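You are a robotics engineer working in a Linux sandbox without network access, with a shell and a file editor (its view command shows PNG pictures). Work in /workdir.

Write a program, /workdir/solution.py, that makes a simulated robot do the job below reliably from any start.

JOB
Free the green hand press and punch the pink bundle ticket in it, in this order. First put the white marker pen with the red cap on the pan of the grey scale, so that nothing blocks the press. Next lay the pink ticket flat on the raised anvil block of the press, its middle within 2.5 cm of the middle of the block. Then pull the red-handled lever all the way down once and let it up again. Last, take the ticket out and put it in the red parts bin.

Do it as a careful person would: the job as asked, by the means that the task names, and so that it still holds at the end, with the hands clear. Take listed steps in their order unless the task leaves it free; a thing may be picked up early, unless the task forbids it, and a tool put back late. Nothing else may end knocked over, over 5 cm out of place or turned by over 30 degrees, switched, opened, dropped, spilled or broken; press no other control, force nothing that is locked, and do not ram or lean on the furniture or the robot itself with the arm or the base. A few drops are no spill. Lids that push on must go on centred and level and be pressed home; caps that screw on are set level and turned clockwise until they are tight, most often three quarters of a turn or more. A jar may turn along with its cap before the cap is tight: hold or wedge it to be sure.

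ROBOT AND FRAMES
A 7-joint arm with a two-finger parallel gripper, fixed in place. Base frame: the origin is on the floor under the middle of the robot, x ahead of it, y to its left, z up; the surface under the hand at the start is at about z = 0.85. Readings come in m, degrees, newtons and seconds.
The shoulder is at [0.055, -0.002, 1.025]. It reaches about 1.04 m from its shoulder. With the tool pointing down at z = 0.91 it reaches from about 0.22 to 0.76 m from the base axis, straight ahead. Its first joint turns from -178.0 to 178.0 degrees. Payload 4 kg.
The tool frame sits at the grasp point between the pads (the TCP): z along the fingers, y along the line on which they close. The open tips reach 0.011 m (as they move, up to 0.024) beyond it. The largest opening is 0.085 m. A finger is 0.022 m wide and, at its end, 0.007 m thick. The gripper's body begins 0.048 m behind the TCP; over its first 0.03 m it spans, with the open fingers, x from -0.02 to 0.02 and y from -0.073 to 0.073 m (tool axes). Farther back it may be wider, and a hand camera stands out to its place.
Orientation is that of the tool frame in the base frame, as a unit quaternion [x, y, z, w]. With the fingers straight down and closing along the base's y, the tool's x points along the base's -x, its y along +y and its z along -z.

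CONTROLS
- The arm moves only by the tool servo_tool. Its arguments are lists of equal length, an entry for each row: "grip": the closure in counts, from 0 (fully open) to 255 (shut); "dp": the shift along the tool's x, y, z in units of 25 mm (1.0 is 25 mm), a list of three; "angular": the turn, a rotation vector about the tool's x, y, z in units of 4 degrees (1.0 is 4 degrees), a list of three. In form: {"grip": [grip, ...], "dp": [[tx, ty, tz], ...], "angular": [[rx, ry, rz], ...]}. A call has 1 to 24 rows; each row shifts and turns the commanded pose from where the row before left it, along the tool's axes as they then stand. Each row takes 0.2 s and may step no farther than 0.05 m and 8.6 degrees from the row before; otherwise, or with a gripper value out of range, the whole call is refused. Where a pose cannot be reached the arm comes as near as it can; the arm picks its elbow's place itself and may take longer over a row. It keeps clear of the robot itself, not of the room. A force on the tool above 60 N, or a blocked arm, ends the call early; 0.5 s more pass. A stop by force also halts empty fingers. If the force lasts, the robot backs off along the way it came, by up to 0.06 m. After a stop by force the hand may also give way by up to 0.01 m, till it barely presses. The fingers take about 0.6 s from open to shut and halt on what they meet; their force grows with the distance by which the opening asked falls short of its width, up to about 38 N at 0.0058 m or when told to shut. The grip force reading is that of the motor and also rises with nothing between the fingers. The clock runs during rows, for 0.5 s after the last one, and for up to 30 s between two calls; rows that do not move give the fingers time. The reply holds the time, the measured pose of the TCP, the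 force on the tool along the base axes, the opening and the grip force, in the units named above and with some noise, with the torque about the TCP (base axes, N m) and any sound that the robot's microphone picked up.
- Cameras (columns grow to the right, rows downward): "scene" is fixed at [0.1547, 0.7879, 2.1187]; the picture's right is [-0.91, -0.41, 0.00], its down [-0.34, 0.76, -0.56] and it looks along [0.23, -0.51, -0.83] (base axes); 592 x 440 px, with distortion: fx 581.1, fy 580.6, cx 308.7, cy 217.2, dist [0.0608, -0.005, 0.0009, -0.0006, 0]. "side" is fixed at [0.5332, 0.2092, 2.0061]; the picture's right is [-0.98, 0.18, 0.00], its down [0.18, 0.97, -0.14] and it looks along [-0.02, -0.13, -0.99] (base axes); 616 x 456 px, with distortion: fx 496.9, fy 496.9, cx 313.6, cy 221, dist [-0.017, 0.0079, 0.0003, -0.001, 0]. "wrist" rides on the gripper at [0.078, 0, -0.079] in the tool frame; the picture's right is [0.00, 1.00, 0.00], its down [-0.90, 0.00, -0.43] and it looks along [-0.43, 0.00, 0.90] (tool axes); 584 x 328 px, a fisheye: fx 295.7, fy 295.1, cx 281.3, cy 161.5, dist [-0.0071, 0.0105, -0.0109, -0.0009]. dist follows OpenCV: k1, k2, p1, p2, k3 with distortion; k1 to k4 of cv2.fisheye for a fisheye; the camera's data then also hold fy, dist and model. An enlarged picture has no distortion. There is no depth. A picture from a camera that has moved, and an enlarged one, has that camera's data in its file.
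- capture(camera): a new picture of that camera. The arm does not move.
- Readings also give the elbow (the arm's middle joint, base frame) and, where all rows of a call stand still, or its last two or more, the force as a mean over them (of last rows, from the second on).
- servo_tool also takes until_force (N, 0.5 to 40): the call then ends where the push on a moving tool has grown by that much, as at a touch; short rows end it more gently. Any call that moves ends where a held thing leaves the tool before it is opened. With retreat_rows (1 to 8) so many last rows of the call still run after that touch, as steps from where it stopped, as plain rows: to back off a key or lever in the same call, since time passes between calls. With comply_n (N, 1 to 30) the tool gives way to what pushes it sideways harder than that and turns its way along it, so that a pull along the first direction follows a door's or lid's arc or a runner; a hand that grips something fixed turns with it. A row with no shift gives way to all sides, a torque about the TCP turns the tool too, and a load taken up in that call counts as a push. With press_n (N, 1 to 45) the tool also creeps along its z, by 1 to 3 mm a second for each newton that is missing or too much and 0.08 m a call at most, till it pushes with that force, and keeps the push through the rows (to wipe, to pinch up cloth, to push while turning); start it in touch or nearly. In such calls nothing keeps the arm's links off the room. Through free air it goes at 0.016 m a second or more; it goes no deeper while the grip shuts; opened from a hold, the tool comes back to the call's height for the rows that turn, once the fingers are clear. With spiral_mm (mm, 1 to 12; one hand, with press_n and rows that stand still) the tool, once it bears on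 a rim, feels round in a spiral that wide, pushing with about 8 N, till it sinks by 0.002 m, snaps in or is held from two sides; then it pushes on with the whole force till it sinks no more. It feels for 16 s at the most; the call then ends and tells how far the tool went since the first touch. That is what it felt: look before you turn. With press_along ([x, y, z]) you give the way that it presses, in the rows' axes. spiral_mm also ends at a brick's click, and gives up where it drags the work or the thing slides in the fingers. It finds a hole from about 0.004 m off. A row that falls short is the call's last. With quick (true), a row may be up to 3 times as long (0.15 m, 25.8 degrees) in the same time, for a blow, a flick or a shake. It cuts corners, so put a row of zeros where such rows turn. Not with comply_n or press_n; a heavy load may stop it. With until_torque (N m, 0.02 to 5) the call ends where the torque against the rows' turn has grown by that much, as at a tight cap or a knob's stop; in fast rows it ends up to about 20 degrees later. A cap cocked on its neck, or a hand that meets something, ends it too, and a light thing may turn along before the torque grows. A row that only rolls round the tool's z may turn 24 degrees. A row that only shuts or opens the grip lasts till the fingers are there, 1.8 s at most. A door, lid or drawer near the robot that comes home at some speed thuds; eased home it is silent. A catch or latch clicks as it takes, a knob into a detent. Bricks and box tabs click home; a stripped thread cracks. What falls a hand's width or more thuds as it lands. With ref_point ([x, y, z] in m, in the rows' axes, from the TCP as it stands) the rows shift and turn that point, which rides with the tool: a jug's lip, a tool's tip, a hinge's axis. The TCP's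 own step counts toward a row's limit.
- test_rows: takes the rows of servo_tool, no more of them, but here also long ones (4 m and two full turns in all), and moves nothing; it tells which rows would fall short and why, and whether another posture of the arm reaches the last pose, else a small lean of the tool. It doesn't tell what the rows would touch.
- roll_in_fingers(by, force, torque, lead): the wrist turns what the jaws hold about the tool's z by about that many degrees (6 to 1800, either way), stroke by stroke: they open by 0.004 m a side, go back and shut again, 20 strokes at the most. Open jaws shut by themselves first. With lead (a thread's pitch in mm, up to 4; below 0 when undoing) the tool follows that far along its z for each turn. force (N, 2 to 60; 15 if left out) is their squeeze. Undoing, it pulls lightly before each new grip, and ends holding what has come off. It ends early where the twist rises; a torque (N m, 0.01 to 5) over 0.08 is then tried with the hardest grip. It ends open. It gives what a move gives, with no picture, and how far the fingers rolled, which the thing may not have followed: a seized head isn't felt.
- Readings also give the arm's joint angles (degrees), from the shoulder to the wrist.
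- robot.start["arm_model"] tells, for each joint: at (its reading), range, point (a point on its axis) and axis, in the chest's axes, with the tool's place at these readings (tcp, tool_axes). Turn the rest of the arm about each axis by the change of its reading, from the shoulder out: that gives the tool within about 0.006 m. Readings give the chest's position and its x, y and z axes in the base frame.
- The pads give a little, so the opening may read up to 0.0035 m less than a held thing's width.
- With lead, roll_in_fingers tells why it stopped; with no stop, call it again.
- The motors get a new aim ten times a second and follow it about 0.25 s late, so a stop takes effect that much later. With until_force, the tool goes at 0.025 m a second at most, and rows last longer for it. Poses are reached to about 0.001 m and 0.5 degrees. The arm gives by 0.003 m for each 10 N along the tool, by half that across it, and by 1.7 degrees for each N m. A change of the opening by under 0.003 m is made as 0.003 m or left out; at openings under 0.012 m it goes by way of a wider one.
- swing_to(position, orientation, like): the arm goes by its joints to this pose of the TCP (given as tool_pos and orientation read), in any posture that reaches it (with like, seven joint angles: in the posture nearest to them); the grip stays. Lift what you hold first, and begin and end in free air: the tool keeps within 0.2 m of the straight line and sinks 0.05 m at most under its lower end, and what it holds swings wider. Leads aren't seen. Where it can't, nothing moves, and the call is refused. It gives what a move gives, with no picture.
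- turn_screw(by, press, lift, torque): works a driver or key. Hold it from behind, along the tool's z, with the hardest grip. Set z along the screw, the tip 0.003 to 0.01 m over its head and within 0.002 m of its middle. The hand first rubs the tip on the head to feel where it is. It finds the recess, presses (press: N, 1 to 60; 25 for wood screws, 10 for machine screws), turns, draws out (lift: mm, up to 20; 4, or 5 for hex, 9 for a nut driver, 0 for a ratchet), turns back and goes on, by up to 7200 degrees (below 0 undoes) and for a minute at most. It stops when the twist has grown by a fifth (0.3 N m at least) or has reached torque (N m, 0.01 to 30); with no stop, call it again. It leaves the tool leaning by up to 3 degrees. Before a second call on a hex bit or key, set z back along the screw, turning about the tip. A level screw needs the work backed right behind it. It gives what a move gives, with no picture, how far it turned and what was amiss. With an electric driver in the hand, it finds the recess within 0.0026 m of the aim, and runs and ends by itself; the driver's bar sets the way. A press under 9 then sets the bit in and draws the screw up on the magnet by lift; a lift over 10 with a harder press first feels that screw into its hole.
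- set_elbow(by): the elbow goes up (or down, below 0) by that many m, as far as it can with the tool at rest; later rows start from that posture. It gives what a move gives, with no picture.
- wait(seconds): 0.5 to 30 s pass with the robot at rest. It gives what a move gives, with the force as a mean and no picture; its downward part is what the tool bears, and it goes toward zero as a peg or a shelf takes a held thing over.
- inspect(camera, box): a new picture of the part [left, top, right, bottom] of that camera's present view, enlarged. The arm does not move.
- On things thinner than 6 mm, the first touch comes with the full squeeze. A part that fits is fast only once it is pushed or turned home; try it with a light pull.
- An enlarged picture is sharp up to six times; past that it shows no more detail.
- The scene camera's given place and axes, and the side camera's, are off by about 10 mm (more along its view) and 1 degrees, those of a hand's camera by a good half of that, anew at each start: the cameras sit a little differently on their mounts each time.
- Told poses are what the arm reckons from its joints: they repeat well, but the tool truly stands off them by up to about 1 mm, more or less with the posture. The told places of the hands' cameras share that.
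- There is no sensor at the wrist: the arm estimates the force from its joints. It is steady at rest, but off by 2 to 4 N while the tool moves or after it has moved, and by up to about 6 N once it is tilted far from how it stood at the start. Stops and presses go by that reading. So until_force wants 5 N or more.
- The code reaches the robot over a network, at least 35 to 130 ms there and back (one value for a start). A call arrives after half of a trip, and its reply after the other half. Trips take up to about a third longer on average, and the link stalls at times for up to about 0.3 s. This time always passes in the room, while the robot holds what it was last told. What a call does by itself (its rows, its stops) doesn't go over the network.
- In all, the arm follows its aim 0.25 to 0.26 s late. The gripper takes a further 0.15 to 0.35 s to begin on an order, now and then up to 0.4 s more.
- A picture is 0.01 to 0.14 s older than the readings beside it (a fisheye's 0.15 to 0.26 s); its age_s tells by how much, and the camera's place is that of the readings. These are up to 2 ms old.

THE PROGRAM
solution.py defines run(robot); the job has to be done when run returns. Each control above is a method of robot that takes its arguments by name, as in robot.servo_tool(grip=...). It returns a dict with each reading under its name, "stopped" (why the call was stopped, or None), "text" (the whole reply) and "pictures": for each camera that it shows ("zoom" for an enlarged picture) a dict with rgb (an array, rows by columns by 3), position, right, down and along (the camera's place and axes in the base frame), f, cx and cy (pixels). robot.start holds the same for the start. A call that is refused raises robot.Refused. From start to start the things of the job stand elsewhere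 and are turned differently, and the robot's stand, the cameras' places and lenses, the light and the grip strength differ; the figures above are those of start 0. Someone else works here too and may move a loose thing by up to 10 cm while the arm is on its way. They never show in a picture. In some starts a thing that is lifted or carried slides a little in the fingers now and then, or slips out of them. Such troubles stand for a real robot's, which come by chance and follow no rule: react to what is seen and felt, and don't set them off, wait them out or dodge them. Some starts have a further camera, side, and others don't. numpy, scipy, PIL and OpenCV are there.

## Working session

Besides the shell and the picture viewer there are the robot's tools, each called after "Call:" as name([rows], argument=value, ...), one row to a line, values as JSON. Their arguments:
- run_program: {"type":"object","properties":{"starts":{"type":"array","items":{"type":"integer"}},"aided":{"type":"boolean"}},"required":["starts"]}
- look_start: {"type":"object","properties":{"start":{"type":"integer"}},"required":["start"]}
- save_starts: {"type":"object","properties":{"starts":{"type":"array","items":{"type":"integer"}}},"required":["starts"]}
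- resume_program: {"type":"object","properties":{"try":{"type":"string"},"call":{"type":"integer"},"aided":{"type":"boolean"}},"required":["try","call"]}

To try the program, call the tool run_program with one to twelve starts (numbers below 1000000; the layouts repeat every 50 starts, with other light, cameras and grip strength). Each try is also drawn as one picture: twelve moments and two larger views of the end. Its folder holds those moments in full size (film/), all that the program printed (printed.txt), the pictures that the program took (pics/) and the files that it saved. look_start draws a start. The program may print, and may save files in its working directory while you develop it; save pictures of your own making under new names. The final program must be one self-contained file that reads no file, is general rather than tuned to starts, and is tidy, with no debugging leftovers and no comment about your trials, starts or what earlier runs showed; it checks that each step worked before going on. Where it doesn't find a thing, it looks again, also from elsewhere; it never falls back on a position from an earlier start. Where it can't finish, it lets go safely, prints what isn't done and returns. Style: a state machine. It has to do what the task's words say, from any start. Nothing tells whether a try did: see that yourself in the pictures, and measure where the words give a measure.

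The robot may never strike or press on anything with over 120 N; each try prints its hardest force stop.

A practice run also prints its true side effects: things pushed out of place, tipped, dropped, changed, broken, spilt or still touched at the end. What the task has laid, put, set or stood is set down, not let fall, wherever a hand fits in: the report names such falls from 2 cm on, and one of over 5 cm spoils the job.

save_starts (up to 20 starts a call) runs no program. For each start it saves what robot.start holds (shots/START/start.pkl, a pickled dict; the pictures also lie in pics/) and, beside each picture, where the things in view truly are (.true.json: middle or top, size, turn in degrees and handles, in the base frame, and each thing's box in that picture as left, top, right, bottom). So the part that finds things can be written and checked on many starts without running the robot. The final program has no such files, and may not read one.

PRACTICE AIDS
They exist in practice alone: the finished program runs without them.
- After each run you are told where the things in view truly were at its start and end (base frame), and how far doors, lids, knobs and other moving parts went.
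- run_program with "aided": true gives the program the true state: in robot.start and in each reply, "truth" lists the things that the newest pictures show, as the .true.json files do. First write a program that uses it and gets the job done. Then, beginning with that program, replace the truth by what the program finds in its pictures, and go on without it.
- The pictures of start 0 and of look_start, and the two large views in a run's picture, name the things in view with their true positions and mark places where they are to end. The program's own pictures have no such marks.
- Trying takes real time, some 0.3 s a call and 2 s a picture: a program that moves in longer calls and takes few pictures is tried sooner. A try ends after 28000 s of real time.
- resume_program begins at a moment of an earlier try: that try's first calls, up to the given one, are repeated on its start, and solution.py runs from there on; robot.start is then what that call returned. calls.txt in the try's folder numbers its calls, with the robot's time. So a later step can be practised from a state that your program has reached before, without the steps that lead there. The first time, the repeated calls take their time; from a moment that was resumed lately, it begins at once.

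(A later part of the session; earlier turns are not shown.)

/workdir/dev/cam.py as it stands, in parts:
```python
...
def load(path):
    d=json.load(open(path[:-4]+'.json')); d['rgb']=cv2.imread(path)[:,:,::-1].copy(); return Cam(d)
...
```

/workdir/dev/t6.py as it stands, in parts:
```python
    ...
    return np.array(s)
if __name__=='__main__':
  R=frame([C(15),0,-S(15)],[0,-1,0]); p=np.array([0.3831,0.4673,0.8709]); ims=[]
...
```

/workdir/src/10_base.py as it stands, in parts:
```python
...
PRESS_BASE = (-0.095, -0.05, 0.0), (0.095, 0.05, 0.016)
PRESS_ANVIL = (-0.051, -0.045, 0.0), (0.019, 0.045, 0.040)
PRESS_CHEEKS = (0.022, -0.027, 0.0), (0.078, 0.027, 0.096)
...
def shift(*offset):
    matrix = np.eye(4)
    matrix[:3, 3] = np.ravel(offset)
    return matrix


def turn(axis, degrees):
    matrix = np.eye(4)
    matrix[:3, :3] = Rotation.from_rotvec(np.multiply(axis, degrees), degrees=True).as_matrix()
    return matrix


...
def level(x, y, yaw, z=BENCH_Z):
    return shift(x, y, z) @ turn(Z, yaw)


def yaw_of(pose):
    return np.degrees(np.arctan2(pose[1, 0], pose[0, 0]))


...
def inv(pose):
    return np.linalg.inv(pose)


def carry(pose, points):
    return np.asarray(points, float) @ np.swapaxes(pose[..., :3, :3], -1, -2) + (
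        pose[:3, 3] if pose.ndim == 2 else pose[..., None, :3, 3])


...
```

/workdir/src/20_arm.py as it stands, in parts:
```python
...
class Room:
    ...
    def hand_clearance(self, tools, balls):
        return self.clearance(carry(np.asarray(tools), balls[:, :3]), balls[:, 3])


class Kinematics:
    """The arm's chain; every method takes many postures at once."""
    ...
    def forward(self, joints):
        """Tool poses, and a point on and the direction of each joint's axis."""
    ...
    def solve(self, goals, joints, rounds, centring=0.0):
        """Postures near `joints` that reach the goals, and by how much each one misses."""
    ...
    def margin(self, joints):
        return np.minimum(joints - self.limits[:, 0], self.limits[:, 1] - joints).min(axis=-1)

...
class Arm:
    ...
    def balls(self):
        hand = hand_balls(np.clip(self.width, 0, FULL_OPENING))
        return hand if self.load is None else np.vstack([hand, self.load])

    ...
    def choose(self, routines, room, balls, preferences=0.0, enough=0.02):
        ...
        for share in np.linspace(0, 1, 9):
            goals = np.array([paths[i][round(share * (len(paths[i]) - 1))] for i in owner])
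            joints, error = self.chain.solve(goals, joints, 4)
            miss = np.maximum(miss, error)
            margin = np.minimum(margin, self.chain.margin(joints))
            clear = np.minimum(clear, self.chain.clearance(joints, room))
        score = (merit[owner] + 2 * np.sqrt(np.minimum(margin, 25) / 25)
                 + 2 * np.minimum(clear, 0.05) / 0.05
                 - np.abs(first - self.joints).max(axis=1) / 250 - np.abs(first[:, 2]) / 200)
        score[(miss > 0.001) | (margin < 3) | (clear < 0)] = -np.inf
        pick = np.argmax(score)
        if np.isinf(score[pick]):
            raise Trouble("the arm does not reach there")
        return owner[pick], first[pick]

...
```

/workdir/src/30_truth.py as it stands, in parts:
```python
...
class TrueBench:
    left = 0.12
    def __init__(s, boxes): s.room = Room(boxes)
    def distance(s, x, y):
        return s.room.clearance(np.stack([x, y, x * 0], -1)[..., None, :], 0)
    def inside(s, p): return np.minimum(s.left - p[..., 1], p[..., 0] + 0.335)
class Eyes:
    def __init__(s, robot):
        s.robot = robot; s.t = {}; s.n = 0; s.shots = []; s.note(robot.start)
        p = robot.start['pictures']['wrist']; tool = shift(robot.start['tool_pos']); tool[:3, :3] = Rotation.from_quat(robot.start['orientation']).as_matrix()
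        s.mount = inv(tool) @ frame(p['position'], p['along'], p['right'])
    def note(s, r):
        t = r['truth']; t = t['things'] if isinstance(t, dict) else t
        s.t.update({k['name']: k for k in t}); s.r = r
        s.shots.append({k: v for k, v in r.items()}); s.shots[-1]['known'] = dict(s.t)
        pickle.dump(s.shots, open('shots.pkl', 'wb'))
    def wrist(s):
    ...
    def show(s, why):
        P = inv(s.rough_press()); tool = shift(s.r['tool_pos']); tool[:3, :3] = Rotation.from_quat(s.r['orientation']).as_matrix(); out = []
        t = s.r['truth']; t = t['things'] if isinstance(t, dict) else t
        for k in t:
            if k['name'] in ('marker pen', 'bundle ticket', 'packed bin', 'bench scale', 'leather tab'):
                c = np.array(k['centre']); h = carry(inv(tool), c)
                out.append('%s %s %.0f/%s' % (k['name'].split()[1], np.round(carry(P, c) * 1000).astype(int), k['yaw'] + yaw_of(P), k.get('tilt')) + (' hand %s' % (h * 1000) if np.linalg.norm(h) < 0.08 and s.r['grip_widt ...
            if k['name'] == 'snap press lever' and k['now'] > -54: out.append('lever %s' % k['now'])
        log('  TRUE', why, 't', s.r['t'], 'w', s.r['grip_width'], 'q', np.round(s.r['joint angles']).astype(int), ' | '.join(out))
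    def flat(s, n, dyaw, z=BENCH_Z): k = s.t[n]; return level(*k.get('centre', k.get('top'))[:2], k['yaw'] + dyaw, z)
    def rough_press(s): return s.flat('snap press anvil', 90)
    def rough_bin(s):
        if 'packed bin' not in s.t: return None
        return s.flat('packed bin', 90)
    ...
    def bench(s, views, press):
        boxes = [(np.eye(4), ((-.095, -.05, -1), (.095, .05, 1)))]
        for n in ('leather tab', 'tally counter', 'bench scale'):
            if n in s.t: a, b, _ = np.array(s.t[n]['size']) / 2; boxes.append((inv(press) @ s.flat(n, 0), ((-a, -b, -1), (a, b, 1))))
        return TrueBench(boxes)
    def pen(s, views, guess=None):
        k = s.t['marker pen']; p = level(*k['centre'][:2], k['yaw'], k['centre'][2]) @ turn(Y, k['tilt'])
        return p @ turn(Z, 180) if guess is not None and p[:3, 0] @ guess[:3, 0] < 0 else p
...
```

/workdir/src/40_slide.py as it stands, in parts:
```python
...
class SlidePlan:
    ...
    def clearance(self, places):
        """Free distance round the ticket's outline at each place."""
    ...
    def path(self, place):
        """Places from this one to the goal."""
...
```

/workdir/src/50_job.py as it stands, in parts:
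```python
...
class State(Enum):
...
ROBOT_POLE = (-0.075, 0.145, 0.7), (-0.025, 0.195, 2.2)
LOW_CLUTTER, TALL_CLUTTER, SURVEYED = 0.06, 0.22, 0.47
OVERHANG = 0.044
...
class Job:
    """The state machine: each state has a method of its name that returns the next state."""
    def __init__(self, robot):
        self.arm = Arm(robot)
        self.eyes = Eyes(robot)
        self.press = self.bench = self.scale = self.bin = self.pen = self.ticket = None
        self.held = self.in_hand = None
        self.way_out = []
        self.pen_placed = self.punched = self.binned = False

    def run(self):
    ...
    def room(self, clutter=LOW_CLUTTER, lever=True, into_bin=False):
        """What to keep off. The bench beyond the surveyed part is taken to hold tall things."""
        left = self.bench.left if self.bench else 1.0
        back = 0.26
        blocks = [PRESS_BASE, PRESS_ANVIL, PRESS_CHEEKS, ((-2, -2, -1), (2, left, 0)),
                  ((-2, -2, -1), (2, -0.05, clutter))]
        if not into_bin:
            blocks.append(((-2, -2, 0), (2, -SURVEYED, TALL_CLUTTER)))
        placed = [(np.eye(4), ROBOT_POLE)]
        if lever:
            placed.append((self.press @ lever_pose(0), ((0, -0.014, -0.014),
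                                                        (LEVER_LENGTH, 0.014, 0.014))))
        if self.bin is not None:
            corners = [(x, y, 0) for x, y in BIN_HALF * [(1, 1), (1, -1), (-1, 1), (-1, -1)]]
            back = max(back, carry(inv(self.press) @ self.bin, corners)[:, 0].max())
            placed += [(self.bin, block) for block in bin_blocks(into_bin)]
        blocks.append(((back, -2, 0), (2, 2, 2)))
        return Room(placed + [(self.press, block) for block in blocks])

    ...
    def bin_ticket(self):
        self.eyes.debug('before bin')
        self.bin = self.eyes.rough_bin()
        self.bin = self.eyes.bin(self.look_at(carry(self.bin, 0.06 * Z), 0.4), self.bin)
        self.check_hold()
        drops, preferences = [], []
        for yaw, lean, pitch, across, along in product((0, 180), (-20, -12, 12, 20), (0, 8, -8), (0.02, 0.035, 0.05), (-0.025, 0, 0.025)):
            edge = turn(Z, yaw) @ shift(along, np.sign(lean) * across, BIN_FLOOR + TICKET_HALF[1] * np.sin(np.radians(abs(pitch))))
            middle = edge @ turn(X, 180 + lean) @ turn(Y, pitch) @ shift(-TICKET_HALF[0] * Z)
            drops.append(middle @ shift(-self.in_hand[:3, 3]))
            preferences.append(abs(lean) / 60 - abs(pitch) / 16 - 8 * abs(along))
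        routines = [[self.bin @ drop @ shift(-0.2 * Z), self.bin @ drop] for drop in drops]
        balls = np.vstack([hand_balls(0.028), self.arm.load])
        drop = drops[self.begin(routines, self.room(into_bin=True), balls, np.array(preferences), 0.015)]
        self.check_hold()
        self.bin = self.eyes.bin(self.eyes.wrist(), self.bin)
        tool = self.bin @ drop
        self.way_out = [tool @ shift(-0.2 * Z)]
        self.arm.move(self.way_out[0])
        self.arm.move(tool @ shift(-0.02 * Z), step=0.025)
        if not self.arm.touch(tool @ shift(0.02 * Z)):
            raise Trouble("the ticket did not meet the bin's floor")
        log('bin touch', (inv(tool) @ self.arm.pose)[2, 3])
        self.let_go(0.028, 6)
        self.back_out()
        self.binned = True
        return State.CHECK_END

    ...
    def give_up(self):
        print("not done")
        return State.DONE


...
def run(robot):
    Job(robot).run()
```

```bash
cd /workdir; ls runs/010_start4; python3 - <<'E'
import pickle
s=pickle.load(open('runs/010_start4/shots.pkl','rb'))
print([list(x) for x in s]); print(s[1]['text'][:400])
E
python3 - <<'E'
import re
p='/workdir/src/30_truth.py'; s=open(p).read()
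s=s.replace("def __init__(s, robot):\n        s.robot = robot;","def __init__(s, robot, arm):\n        s.arm = arm; s.robot = robot;")
s=s.replace("s.t.update({k['name']: k for k in t}); s.r = r","s.t.update({k['name']: k for k in t}); r = s.r = {**s.arm.reading, **r}")
s=s.replace("pickle.dump(s.shots, open('shots.pkl', 'wb'))","if not hasattr(s.robot, 'mock'): pickle.dump(s.shots, open('shots.pkl', 'wb'))")
open(p,'w').write(s)
p='/workdir/src/50_job.py'; s=open(p).read()
s=s.replace("Eyes(robot)","Eyes(robot, self.arm)")
open(p,'w').write(s)
E
cat > dev/mock.py <<'E'
"""kinematic mock: python3 dev/mock.py starts... (needs truth build in /tmp/soltruth.py)"""
import sys,pickle,json,io,contextlib,time,copy
sys.path.insert(0,'/tmp')
from soltruth import *
import soltruth as S
class Mock:
    mock=True
    class Refused(Exception): pass
    def __init__(s,n):
        s.start=pickle.load(open(f'/workdir/shots/{n}/start.pkl','rb'))
        s.th={t['name']:t for c in ['scene','side','wrist'] for t in json.load(open(f'/workdir/shots/{n}/pics/000_{c}.true.json'))['things']}
        s.start['truth']=list(s.th.values()); s.k=Kinematics(s.start); s.q=np.array(s.start['joint angles']); s.aim=s.k.forward(s.q[None])[0][0]; s.w=0.085; s.t=0; s.calls=0; s.pics=0; s.minm=99; s.swings=0
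        a=s.th['snap press anvil']; s.press=level(*a['top'][:2],a['yaw']+90); s.hold=None
        k=s.th['marker pen']; s.pen=level(*k['centre'][:2],k['yaw'],k['centre'][2])@turn(Y,k['tilt'])
        k=s.th['bundle ticket']; s.tk=level(*k['centre'][:2],k['yaw']+90,k['centre'][2])
    def reply(s,stop=None):
        T=s.k.forward(s.q[None])[0][0]; s.calls+=1
        if s.hold in('pen','tk'): setattr(s,s.hold,T@s.rel)
        s.minm=min(s.minm,s.k.margin(s.q))
        return dict(tool_pos=T[:3,3].tolist(),orientation=Rotation.from_matrix(T[:3,:3]).as_quat().tolist(),wrist_force=[0,0,0],grip_width=s.w,stopped=stop,text='',t=round(s.t,1),**{'joint angles':s.q.tolist()})
    def servo_tool(s,grip,dp,angular,until_force=None,press_n=None):
        T0=s.aim.copy(); stop=None
        if until_force and s.hold!='lever': dp=dp[:int(len(dp)*0.55)+1]; stop='force'
        for g,d,a in zip(grip,dp,angular):
            assert np.linalg.norm(d)<=2 and np.linalg.norm(a)<=2.15 and 0<=g<=255,(d,a,g)
            s.aim=s.aim@shift(np.array(d)*0.025)@turn(np.array(a),4); s.q=s.k.solve(s.aim[None],s.q[None],5)[0][0]; s.t+=0.2
            w=0.085*(1-g/255); p=s.aim[:3,3]
            if w<0.001 and not s.hold:
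                if np.linalg.norm(p-s.pen[:3,3])<0.05: s.hold='pen'
                elif np.linalg.norm(p-s.tk[:3,3])<0.08: s.hold='tk'
                else: s.hold='lever'
                if s.hold!='lever': s.rel=inv(s.aim)@getattr(s,s.hold)
            if s.hold and w>0.025:
                if s.hold=='tk': s.tk=level(*s.tk[:2,3],yaw_of(s.tk),s.tk[2,3]-0.0098)
                s.hold=None
            s.w={None:w,'pen':0.0165,'tk':0.0023,'lever':0.027}[s.hold]
        if press_n:
            m=inv(s.tk)@s.aim@inv(T0)@s.tk; s.tk=s.tk@level(0.87*m[0,3],0.72*m[1,3],0.55*yaw_of(m),0)
        s.t+=0.5; return s.reply(stop)
    def swing_to(s,position,orientation,like):
        s.t+=0.7+0.063*np.abs(s.q-like).max(); s.q=np.array(like); s.aim=s.k.forward(s.q[None])[0][0]; s.swings+=1; return s.reply()
    def capture(s,camera):
        s.pics+=1; th=copy.deepcopy(s.th); p=s.pen if s.pen[2,0]<=0 else s.pen@turn(Z,180)
        th['marker pen'].update(centre=p[:3,3].tolist(),yaw=yaw_of(p),tilt=round(-np.degrees(np.arcsin(p[2,0]))))
        th['bundle ticket'].update(centre=s.tk[:3,3].tolist(),yaw=yaw_of(s.tk)-90)
        return dict(truth=list(th.values()),stopped=None)
if __name__=='__main__':
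  v='-v' in sys.argv
  for n in [int(a) for a in sys.argv[1:] if a!='-v']:
    m=Mock(n); f=io.StringIO(); t=time.time()
    with contextlib.redirect_stdout(sys.stdout if v else f): run(m)
    out=f.getvalue().split('\n'); bad=[l for l in out if l.split(':')[0] in State.__members__ or 'not done' in l]
    print(n,'t %.0f calls %d swings %d pics %d drags %d margin %.0f cpu %.0f'%(m.t,m.calls,m.swings,m.pics,sum(l.startswith('touch') for l in out),m.minm,time.time()-t),bad[:3],len(bad),flush=True)
E
cat > dev/bt.sh <<'E'
cd /workdir; cat src/10_base.py src/20_arm.py src/30_truth.py src/40_slide.py src/50_job.py > /tmp/soltruth.py
E
sh dev/bt.sh; python3 dev/mock.py 4 -v 2>&1 | cut -c1-200 | head -70
```

```text
calls.txt
film
film.png
pics
printed.txt
shots.pkl
solution.py
[['stopped', 'text', 't', 'tool_pos', 'orientation', 'wrist_force', 'torque', 'grip_width', 'finger_force', 'joint angles', 'elbow', 'chest position', 'chest axes', 'truth', 'pictures', 'arm_model', 'known'], ['stopped', 'text', 'taken', 'truth', 'pictures', 'known']]
taken
STATE SURVEY
SURVEY: there is no clear way there
STATE RECOVER
  TRUE recover t 0.9 w 0.085 q [-111  -26  -73   90  -25   98 -143] pen [-18  -1  57] 1/13 | ticket [ -80 -142    1] 90/0 | bin [  72 -410   62] 90/0 | scale [-165 -360    9] -90/0 | tab [-165 -160   
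STATE SURVEY
SURVEY: there is no clear way there
STATE RECOVER
  TRUE recover t 2.7 w 0.085 q [-111  -26  -73   90  -25   98 -143] pen [-18  -1  57] 1/13 | ticket [ -80 -142    1] 90/0 | bin [  72 -410   62] 90/0 | scale [-165 -360    9] -90/0 | tab [-165 -160   
STATE SURVEY
SURVEY: there is no clear way there
STATE RECOVER
  TRUE recover t 4.5 w 0.085 q [-111  -26  -73   90  -25   98 -143] pen [-18  -1  57] 1/13 | ticket [ -80 -142    1] 90/0 | bin [  72 -410   62] 90/0 | scale [-165 -360    9] -90/0 | tab [-165 -160   
STATE SURVEY
SURVEY: there is no clear way there
STATE RECOVER
  TRUE recover t 6.3 w 0.085 q [-111  -26  -73   90  -25   98 -143] pen [-18  -1  57] 1/13 | ticket [ -80 -142    1] 90/0 | bin [  72 -410   62] 90/0 | scale [-165 -360    9] -90/0 | tab [-165 -160   
STATE SURVEY
SURVEY: there is no clear way there
STATE RECOVER
  TRUE recover t 8.1 w 0.085 q [-111  -26  -73   90  -25   98 -143] pen [-18  -1  57] 1/13 | ticket [ -80 -142    1] 90/0 | bin [  72 -410   62] 90/0 | scale [-165 -360    9] -90/0 | tab [-165 -160   
STATE SURVEY
SURVEY: there is no clear way there
STATE RECOVER
  TRUE recover t 9.9 w 0.085 q [-111  -26  -73   90  -25   98 -143] pen [-18  -1  57] 1/13 | ticket [ -80 -142    1] 90/0 | bin [  72 -410   62] 90/0 | scale [-165 -360    9] -90/0 | tab [-165 -160   
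STATE SURVEY
SURVEY: there is no clear way there
STATE RECOVER
  TRUE recover t 11.7 w 0.085 q [-111  -26  -73   90  -25   98 -143] pen [-18  -1  57] 1/13 | ticket [ -80 -142    1] 90/0 | bin [  72 -410   62] 90/0 | scale [-165 -360    9] -90/0 | tab [-165 -160  
STATE SURVEY
SURVEY: there is no clear way there
STATE RECOVER
  TRUE recover t 13.5 w 0.085 q [-111  -26  -73   90  -25   98 -143] pen [-18  -1  57] 1/13 | ticket [ -80 -142    1] 90/0 | bin [  72 -410   62] 90/0 | scale [-165 -360    9] -90/0 | tab [-165 -160  
STATE SURVEY
SURVEY: there is no clear way there
STATE RECOVER
  TRUE recover t 15.3 w 0.085 q [-111  -26  -73   90  -25   98 -143] pen [-18  -1  57] 1/13 | ticket [ -80 -142    1] 90/0 | bin [  72 -410   62] 90/0 | scale [-165 -360    9] -90/0 | tab [-165 -160  
STATE SURVEY
SURVEY: there is no clear way there
STATE RECOVER
  TRUE recover t 17.1 w 0.085 q [-111  -26  -73   90  -25   98 -143] pen [-18  -1  57] 1/13 | ticket [ -80 -142    1] 90/0 | bin [  72 -410   62] 90/0 | scale [-165 -360    9] -90/0 | tab [-165 -160  
STATE SURVEY
SURVEY: there is no clear way there
STATE RECOVER
  TRUE recover t 18.9 w 0.085 q [-111  -26  -73   90  -25   98 -143] pen [-18  -1  57] 1/13 | ticket [ -80 -142    1] 90/0 | bin [  72 -410   62] 90/0 | scale [-165 -360    9] -90/0 | tab [-165 -160  
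STATE SURVEY
SURVEY: there is no clear way there
STATE RECOVER
  TRUE recover t 20.7 w 0.085 q [-111  -26  -73   90  -25   98 -143] pen [-18  -1  57] 1/13 | ticket [ -80 -142    1] 90/0 | bin [  72 -410   62] 90/0 | scale [-165 -360    9] -90/0 | tab [-165 -160  
STATE GIVE_UP
not done
4 t 22 calls 24 swings 0 pics 12 drags 0 margin 19 cpu 3 [] 0
```

```bash
cd /workdir; cat > /tmp/a.py <<'E'
import sys; sys.path.insert(0,'/workdir/dev')
from mock import *
for n in range(40):
    m=Mock(n); j=Job(m); j.press=j.eyes.rough_press(); j.bin=j.eyes.rough_bin(); r=j.room()
    T,P,_=m.k.forward(m.q[None])
    print(n,np.round(m.q).astype(int),'elbow',P[0,3]*100,'tcp',carry(inv(j.press),T[0,:3,3])*100,'arm',m.k.clearance(m.q[None],r)*100,'hand',r.hand_clearance(T,j.arm.balls())*100)
E
python3 /tmp/a.py
```

```text
0 [ -73   30 -106   90   30   98  149] elbow [ 10.8 -20.3 139.1] tcp [-21.9 -36.8  28. ] arm [4.] hand [7.3]
1 [102 -26  71  93  24  96 150] elbow [ 10.5 -17.3 140.6] tcp [-16.7 -39.2  28. ] arm [0.9] hand [5.8]
2 [-109  -30  -69   90  -29  100 -143] elbow [ 12.2  20.8 138.6] tcp [-34.6  -4.8  28. ] arm [6.] hand [20.9]
3 [ -72   31 -106   90   30   98  148] elbow [ 11.4 -20.3 139. ] tcp [-16.8 -41.1  27.9] arm [-0.] hand [5.]
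4 [-111  -26  -73   90  -25   98 -143] elbow [ 11.9  18.2 140. ] tcp [-16.7 -42.9  27.9] arm [4.] hand [4.9]
5 [  -6    0    1   91    0   89 -173] elbow [  5.9  -0.5 144.6] tcp [-17.  -36.7  27.9] arm [8.7] hand [7.3]
6 [ 97 -29  69  93  27  97 154] elbow [  9.3 -19.7 139.6] tcp [-17.1 -38.4  28. ] arm [4.3] hand [6.2]
7 [ -66   29 -105   90   29   98  143] elbow [ 12.9 -19.  139.4] tcp [-49.3  -5.7  27.9] arm [6.3] hand [20.9]
8 [-111  -28  -71   90  -27   99 -142] elbow [ 12.4  19.3 139.3] tcp [-49.7  -5.7  28. ] arm [6.2] hand [20.9]
9 [-36  28 -65  69  26  97 158] elbow [ 21.2 -12.4 139.7] tcp [ -9.2 -43.2  27.9] arm [-1.2] hand [4.9]
10 [ -66   32 -108   90   31  100  141] elbow [ 13.6 -20.6 138.4] tcp [-16.8 -38.8  27.9] arm [-0.2] hand [5.9]
11 [   4   18   24   71   -7   93 -162] elbow [ 19.1   0.4 142.5] tcp [ -5.  -41.9  27.9] arm [8.8] hand [4.9]
12 [ -71   31 -106   90   30   98  147] elbow [ 11.5 -20.3 138.9] tcp [-21.8 -40.9  28. ] arm [-0.] hand [5.1]
13 [-112  -28  -71   90  -27   99 -141] elbow [ 12.8  19.1 139.4] tcp [-21.7 -42.9  27.9] arm [4.1] hand [4.9]
14 [ -67   32 -108   90   31   99  142] elbow [ 13.2 -20.6 138.5] tcp [-16.7 -39.1  28. ] arm [-0.2] hand [5.8]
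15 [116 -36  65  93  32 102 132] elbow [ 17.1 -21.3 137.1] tcp [-29.1  -5.4  27.9] arm [11.3] hand [16.5]
16 [103 -18  75  93  17  92 151] elbow [  9.7 -11.5 142.8] tcp [-58.2 -21.   27.9] arm [-0.4] hand [20.9]
17 [ -66   32 -108   90   31  100  141] elbow [ 13.6 -20.7 138.4] tcp [-16.7 -38.8  27.9] arm [-0.2] hand [6.]
18 [  -6    0   -1   91    0   89 -175] elbow [  5.9  -0.5 144.6] tcp [-16.9 -35.6  28. ] arm [8.7] hand [8.2]
19 [  68   37  121   93  -32  106 -131] elbow [ 16.9  23.5 135.7] tcp [-16.8 -47.1  28. ] arm [0.] hand [4.9]
20 [-126  -36  -64   90  -34  105 -122] elbow [ 20.4  20.9 136.1] tcp [-17.  -37.6  27.9] arm [8.8] hand [6.7]
21 [  -9    0    0   91    0   89 -171] elbow [  5.9  -0.5 144.6] tcp [-22.1 -37.8  27.9] arm [8.7] hand [6.5]
22 [  -7    0   -1   91    0   89 -174] elbow [  5.9  -0.5 144.6] tcp [-21.9 -41.1  27.9] arm [4.4] hand [5.]
23 [-112  -30  -70   90  -28  100 -140] elbow [ 13.3  20.1 138.8] tcp [-49.7  -5.6  27.9] arm [6.3] hand [20.9]
24 [101 -31  68  93  29  99 149] elbow [ 10.9 -20.7 138.8] tcp [-22.  -37.1  27.9] arm [4.] hand [7.]
25 [101 -22  73  93  22  94 152] elbow [ 10.  -15.  141.6] tcp [-16.8 -42.6  27.9] arm [-0.7] hand [4.9]
26 [ -67   32 -107   90   31   99  143] elbow [ 13.1 -20.6 138.5] tcp [-16.7 -39.3  27.9] arm [-0.2] hand [5.7]
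27 [-21  25 -54  70  20  95 151] elbow [ 21.8  -7.  140.9] tcp [-30.5  -2.4  27.9] arm [4.7] hand [17.8]
28 [ -68   32 -107   90   31   99  143] elbow [ 12.9 -20.5 138.6] tcp [-16.7 -44.5  27.9] arm [-1.5] hand [4.9]
29 [  72   36  120   93  -32  105 -135] elbow [ 15.1  23.5 136.2] tcp [-16.9 -45.5  27.9] arm [0.2] hand [4.9]
30 [  -7    0    2   91    0   89 -172] elbow [  5.9  -0.5 144.5] tcp [-22.  -37.5  27.9] arm [8.7] hand [6.8]
31 [ -66   32 -108   90   31   99  142] elbow [ 13.5 -20.6 138.4] tcp [-16.7 -38.9  27.9] arm [-0.2] hand [5.9]
32 [102 -24  72  93  23  95 151] elbow [ 10.3 -16.2 141.1] tcp [-16.7 -38.4  28. ] arm [1.2] hand [6.2]
33 [-26  29 -67  69  27  98 145] elbow [ 23.7  -9.5 139.5] tcp [-25.7   2.8  27.9] arm [9.1] hand [12.4]
34 [102 -26  71  93  24  95 150] elbow [ 10.5 -17.1 140.7] tcp [-16.8 -39.1  27.9] arm [1.] hand [5.8]
35 [112 -30  69  93  28  98 138] elbow [ 14.5 -18.7 139.3] tcp [-34.5  -4.8  27.9] arm [11.5] hand [20.8]
36 [  73   36  120   93  -32  105 -136] elbow [ 14.7  23.6 136.3] tcp [-16.9 -45.1  27.9] arm [0.2] hand [4.9]
37 [-124  -40  -60   90  -36  108 -123] elbow [ 20.6  23.4 134.3] tcp [-16.8 -39.4  28. ] arm [8.5] hand [5.7]
38 [-111  -29  -70   90  -28   99 -142] elbow [ 12.5  20.  138.9] tcp [-33.6  -5.6  27.9] arm [6.3] hand [20.7]
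39 [ -72   30 -106   90   30   98  148] elbow [ 11.1 -20.2 139. ] tcp [-16.9 -36.4  28. ] arm [4.] hand [7.6]
```

```bash
cd /workdir; python3 - <<'E'
p='/workdir/src/50_job.py'; s=open(p).read()
s=s.replace("""        left = self.bench.left if self.bench else 1.0
        back = 0.26
        blocks = [PRESS_BASE, PRESS_ANVIL, PRESS_CHEEKS, ((-2, -2, -1), (2, left, 0)),
                  ((-2, -2, -1), (2, -0.05, clutter))]
        if not into_bin:
            blocks.append(((-2, -2, 0), (2, -SURVEYED, TALL_CLUTTER)))
""","""        front, left, back = inv(self.press)[0, 3] + 0.2, 1.0, 0.26
        if self.bench:
            front, left = self.bench.front, self.bench.left
        blocks = [PRESS_BASE, PRESS_ANVIL, PRESS_CHEEKS, ((front, -2, -1), (2, left, 0)),
                  ((front, -2, -1), (2, -0.05, clutter))]
        if not into_bin:
            blocks.append(((front, -2, 0), (2, -SURVEYED, TALL_CLUTTER)))
""").replace("0.06, 0.22, 0.47","0.06, 0.21, 0.47")
open(p,'w').write(s)
p='/workdir/src/30_truth.py'; s=open(p).read()
s=s.replace("left = 0.12","left = 0.12; front = -0.335")
open(p,'w').write(s)
E
sh dev/bt.sh; python3 dev/mock.py 4 -v 2>&1 | cut -c1-150 | head -70
```

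```text
STATE SURVEY
  TRUE wrist t 15.1 w 0.085 q [  27   29  -53   79 -148  -71 -102] pen [-18  -1  57] 1/13 | ticket [ -80 -142    1] 90/0 | bin [  72 -410   62] 90/0 |
  TRUE wrist t 28.9 w 0.085 q [  42   21    6   74    2   83 -146] pen [-18  -1  57] 1/13 | ticket [ -80 -142    1] 90/0 | bin [  72 -410   62] 90/0 |
  TRUE wrist t 32.6 w 0.085 q [  75   -4   -4  121   44   60 -138] pen [-18  -1  57] 1/13 | ticket [ -80 -142    1] 90/0 | bin [  72 -410   62] 90/0 |
STATE PICK_PEN
  TRUE wrist t 41.1 w 0.045 q [ 37  17  -4 105 -15  27 -39] pen [-18  -1  57] 1/13 | ticket [ -80 -142    1] 90/0 | bin [  72 -410   62] 90/0 | scale 
STATE PLACE_PEN
  TRUE wrist t 50.1 w 0.0165 q [ 28 -18   4 119  14  56 -30] pen [-136 -360  217] -0/5 hand [34.6 -0.  35. ] | ticket [ -80 -142    1] 90/0 | bin [  7
  TRUE wrist t 56.8 w 0.0165 q [  45    6   -4  123   36   59 -114] pen [-147 -360  117] -45/0 hand [34.6 -0.  35. ] | ticket [ -80 -142    1] 90/0 | 
pen down at -0.0012
STATE CHECK_PEN
  TRUE wrist t 62.8 w 0.036 q [  44    6   -4  123   36   59 -114] pen [-147 -360   26] -45/0 | ticket [ -80 -142    1] 90/0 | bin [  72 -410   62] 90
STATE FIND_TICKET
  TRUE wrist t 73.4 w 0.085 q [ 48  18  32 100 152 -62  -5] pen [-147 -360   26] -45/0 | ticket [ -80 -142    1] 90/0 | bin [  72 -410   62] 90/0 | sc
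STATE SLIDE_TICKET
  TRUE wrist t 76.0 w 0.085 q [ 71  42  62  89 141 -73  -3] pen [-147 -360   26] -45/0 | ticket [ -80 -142    1] 90/0 | bin [  72 -410   62] 90/0 | sc
slide seen [ -80. -142.    0.] expected [ -80. -142.    0.]
touch -3.0 to [ -90.  -139.5   22.5]
  TRUE wrist t 84.0 w 0.08 q [ 70  39  57  90 145 -70  16] pen [-147 -360   26] -45/0 | ticket [ -90 -140    1] -253/0 | bin [  72 -410   62] 90/0 | s
slide seen [ -89.5 -140.1   16.8] expected [ -90.  -139.5   22.5]
touch -3.0 to [ -95.  -129.5   30. ]
  TRUE wrist t 91.2 w 0.08 q [ 70  39  55  90 147 -69  21] pen [-147 -360   26] -45/0 | ticket [ -95 -131    1] -242/0 | bin [  72 -410   62] 90/0 | s
slide seen [ -94.8 -131.2   27.7] expected [ -95.  -129.5   30. ]
touch -3.0 to [-100.  -119.5   37.5]
  TRUE wrist t 98.0 w 0.08 q [ 71  38  53  89 148 -69  26] pen [-147 -360   26] -45/0 | ticket [-100 -121    1] -234/0 | bin [  72 -410   62] 90/0 | s
slide seen [ -99.6 -121.3   35.8] expected [-100.  -119.5   37.5]
touch -3.0 to [-120.   -89.5   45. ]
  TRUE wrist t 105.8 w 0.08 q [ 73  38  51  88 149 -69  28] pen [-147 -360   26] -45/0 | ticket [-118  -94    1] -227/0 | bin [  72 -410   62] 90/0 | 
slide seen [-117.9  -94.4   43.4] expected [-120.   -89.5   45. ]
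touch -3.0 to [-160.   -49.5   45. ]
  TRUE wrist t 113.2 w 0.03 q [ 80  39  52  88 148 -69  22] pen [-147 -360   26] -45/0 | ticket [-152  -58    1] -225/0 | bin [  72 -410   62] 90/0 | 
slide seen [-152.3  -58.    44.7] expected [-160.   -49.5   45. ]
touch -3.0 to [-190.   -24.5   45. ]
  TRUE wrist t 120.4 w 0.03 q [ 84  39  52  88 148 -69  18] pen [-147 -360   26] -45/0 | ticket [-184  -30    1] -225/0 | bin [  72 -410   62] 90/0 | 
slide seen [-184.   -30.3   45. ] expected [-190.   -24.5   45. ]
touch -3.0 to [-190.   -19.5   22.5]
  TRUE wrist t 128.4 w 0.08 q [ 87  41  57  87 144 -72  -2] pen [-147 -360   26] -45/0 | ticket [-188  -20    1] -242/0 | bin [  72 -410   62] 90/0 | 
slide seen [-188.3  -20.4   28.2] expected [-190.   -19.5   22.5]
touch -3.0 to [-190.    -9.5    7.5]
  TRUE wrist t 136.2 w 0.08 q [ 88  44  60  85 141 -74 -16] pen [-147 -360   26] -45/0 | ticket [-189  -11    1] -258/0 | bin [  72 -410   62] 90/0 | 
slide seen [-188.9  -10.7   12.4] expected [-190.    -9.5    7.5]
touch -3.0 to [-190.    35.5    0. ]
  TRUE wrist t 144.2 w 0.08 q [ 88  48  60  76 139 -79 -28] pen [-147 -360   26] -45/0 | ticket [-188   29    1] -268/0 | bin [  72 -410   62] 90/0 | 
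slide seen [-187.5   28.7    2.2] expected [-190.    35.5    0. ]
touch -3.0 to [-175.   100.5    0. ]
  TRUE wrist t 152.0 w 0.03 q [ 82  55  58  59 136 -86 -36] pen [-147 -360   26] -45/0 | ticket [-175   86    1] -270/0 | bin [  72 -410   62] 90/0 | 
slide seen [-175.1   86.2    0.4] expected [-175.   100.5    0. ]
touch -3.0 to [-175.   100.5    0. ]
  TRUE wrist t 158.2 w 0.03 q [ 82  55  58  59 136 -86 -36] pen [-147 -360   26] -45/0 | ticket [-175   99    1] -270/0 | bin [  72 -410   62] 90/0 | 
slide seen [-175.    98.6    0.1] expected [-175.   100.5    0. ]
STATE PINCH_TICKET
pinch force [0. 0. 0.]
STATE LAY_TICKET
  TRUE before lay t 183.6 w 0.0023 q [ 89  53   0  96  83  76 122] pen [-147 -360   26] -45/0 | ticket [-132   12   61] 90/0 hand [54.5  9.8 41.6] | b
STATE FIND_TICKET
  TRUE wrist t 198.2 w 0.085 q [ 59  46  -7  47  28  93 147] pen [-147 -360   26] -45/0 | ticket [-22  12  32] 90/0 | bin [  72 -410   62] 90/0 | scal
on anvil 0.0134
STATE PULL_LEVER
lever 50.0 [0. 0. 0.] 
lever 59.6 [0. 0. 0.] None 
  TRUE lever down t 225.2 w 0.027 q [ 19  54  -5 132  69 -89  89] pen [-147 -360   26] -45/0 | ticket [-22  12  32] 90/0 | bin [  72 -410   62] 90/0 |
STATE FIND_TICKET
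  TRUE wrist t 248.5 w 0.085 q [46 22 -6 91 10 44 92] pen [-147 -360   26] -45/0 | ticket [-22  12  32] 90/0 | bin [  72 -410   62] 90/0 | scale [-165
on anvil 0.0134
STATE PINCH_TICKET
pinch force [0. 0. 0.]
STATE BIN_TICKET
  TRUE before bin t 265.8 w 0.0023 q [ 91  50  -1  96  81  79 124] pen [-147 -360   26] -45/0 | ticket [-162   12   72] -270/0 hand [54.5 18.3 43.9] |
  TRUE wrist t 276.6 w 0.0023 q [ 5 10  2 71  1 73 -2] pen [-147 -360   26] -45/0 | ticket [ 105 -429  340] -238/0 hand [54.5 18.3 43.9] | bin [  72 -
BIN_TICKET: there is no room for the hand
```

```bash
cd /workdir; python3 - <<'E'
p='/workdir/src/50_job.py'; s=open(p).read()
s=s.replace("self.room(into_bin=True)","self.room(0, into_bin=True)")
open(p,'w').write(s)
p='/workdir/src/20_arm.py'; s=open(p).read()
s=s.replace("- np.abs(first - self.joints).max(axis=1) / 250 - np.abs(first[:, 2]) / 200)","- np.abs(first - self.joints).max(axis=1) / 250\n                 - np.abs(first[:, 2]) / 150 - np.abs(first[:, 4]) / 250)")
open(p,'w').write(s)
p='/workdir/dev/mock.py'; s=open(p).read()
s=s.replace("if s.hold!='lever': s.rel=inv(s.aim)@getattr(s,s.hold)","if s.hold=='tk': s.tk=s.tk@shift(.038,0,0)@turn(Y,15)@shift(-.038,0,0)\n                if s.hold!='lever': s.rel=inv(s.aim)@getattr(s,s.hold)")
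open(p,'w').write(s)
E
sh dev/bt.sh; export OMP_NUM_THREADS=1 OPENBLAS_NUM_THREADS=1; (python3 dev/mock.py $(seq 0 2 38) > /tmp/m0.txt 2>&1 &  python3 dev/mock.py $(seq 1 2 39) > /tmp/m1.txt 2>&1; wait); sort -n /tmp/m0.txt /tmp/m1.txt | cut -c1-220
```

```text
0 t 215 calls 101 swings 43 pics 20 drags 2 margin 10 cpu 7 [] 0
1 t 243 calls 114 swings 50 pics 21 drags 3 margin 7 cpu 8 [] 0
2 t 237 calls 112 swings 48 pics 21 drags 3 margin 10 cpu 7 [] 0
3 t 259 calls 117 swings 53 pics 21 drags 3 margin 10 cpu 9 [] 0
4 t 310 calls 164 swings 52 pics 29 drags 11 margin 13 cpu 11 [] 0
5 t 240 calls 111 swings 53 pics 20 drags 2 margin 2 cpu 8 [] 0
6 t 259 calls 120 swings 50 pics 22 drags 4 margin 7 cpu 10 [] 0
7 t 226 calls 110 swings 40 pics 22 drags 4 margin 8 cpu 7 [] 0
8 t 227 calls 108 swings 44 pics 21 drags 3 margin 8 cpu 7 [] 0
9 t 245 calls 111 swings 47 pics 21 drags 3 margin 16 cpu 10 [] 0
10 t 228 calls 105 swings 47 pics 20 drags 2 margin 7 cpu 8 [] 0
11 t 310 calls 168 swings 50 pics 30 drags 12 margin 9 cpu 10 [] 0
12 t 235 calls 113 swings 43 pics 22 drags 4 margin 14 cpu 10 [] 0
13 t 245 calls 111 swings 53 pics 20 drags 2 margin 16 cpu 9 [] 0
14 t 238 calls 111 swings 47 pics 21 drags 3 margin 7 cpu 9 [] 0
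15 t 237 calls 111 swings 47 pics 21 drags 3 margin 12 cpu 8 [] 0
16 t 109 calls 67 swings 33 pics 31 drags 0 margin 24 cpu 14 ['SLIDE_TICKET: the arm does not reach there', 'SLIDE_TICKET: the arm does not reach there', 'SLIDE_TICKET: the arm does not reach there'] 13
17 t 238 calls 111 swings 47 pics 21 drags 3 margin 7 cpu 9 [] 0
18 t 250 calls 111 swings 53 pics 20 drags 2 margin 0 cpu 8 [] 0
19 t 292 calls 159 swings 47 pics 29 drags 11 margin 7 cpu 9 [] 0
20 t 307 calls 164 swings 52 pics 29 drags 11 margin 3 cpu 10 [] 0
21 t 260 calls 114 swings 56 pics 20 drags 2 margin 4 cpu 9 [] 0
22 t 262 calls 115 swings 57 pics 20 drags 2 margin 1 cpu 9 [] 0
23 t 231 calls 108 swings 44 pics 21 drags 3 margin 8 cpu 7 [] 0
24 t 213 calls 101 swings 43 pics 20 drags 2 margin 10 cpu 7 [] 0
25 t 239 calls 113 swings 43 pics 22 drags 4 margin 13 cpu 9 [] 0
26 t 246 calls 111 swings 53 pics 20 drags 2 margin 10 cpu 8 [] 0
27 t 255 calls 122 swings 52 pics 22 drags 4 margin 13 cpu 10 [] 0
28 t 311 calls 169 swings 51 pics 30 drags 12 margin 13 cpu 11 [] 0
29 t 258 calls 118 swings 48 pics 22 drags 4 margin 8 cpu 10 [] 0
30 t 229 calls 104 swings 46 pics 20 drags 2 margin 3 cpu 8 [] 0
31 t 229 calls 106 swings 48 pics 20 drags 2 margin 7 cpu 8 [] 0
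32 t 223 calls 103 swings 45 pics 20 drags 2 margin 7 cpu 8 [] 0
33 t 208 calls 99 swings 41 pics 20 drags 2 margin 6 cpu 7 [] 0
34 t 233 calls 106 swings 48 pics 20 drags 2 margin 10 cpu 8 [] 0
35 t 223 calls 104 swings 46 pics 20 drags 2 margin 13 cpu 8 [] 0
36 t 254 calls 118 swings 48 pics 22 drags 4 margin 8 cpu 10 [] 0
37 t 253 calls 118 swings 57 pics 23 drags 2 margin 8 cpu 10 ['PINCH_TICKET: the arm does not reach there'] 1
38 t 243 calls 116 swings 52 pics 21 drags 3 margin 15 cpu 8 [] 0
39 t 238 calls 113 swings 52 pics 23 drags 2 margin 3 cpu 11 ['PINCH_TICKET: the arm does not reach there'] 1
```

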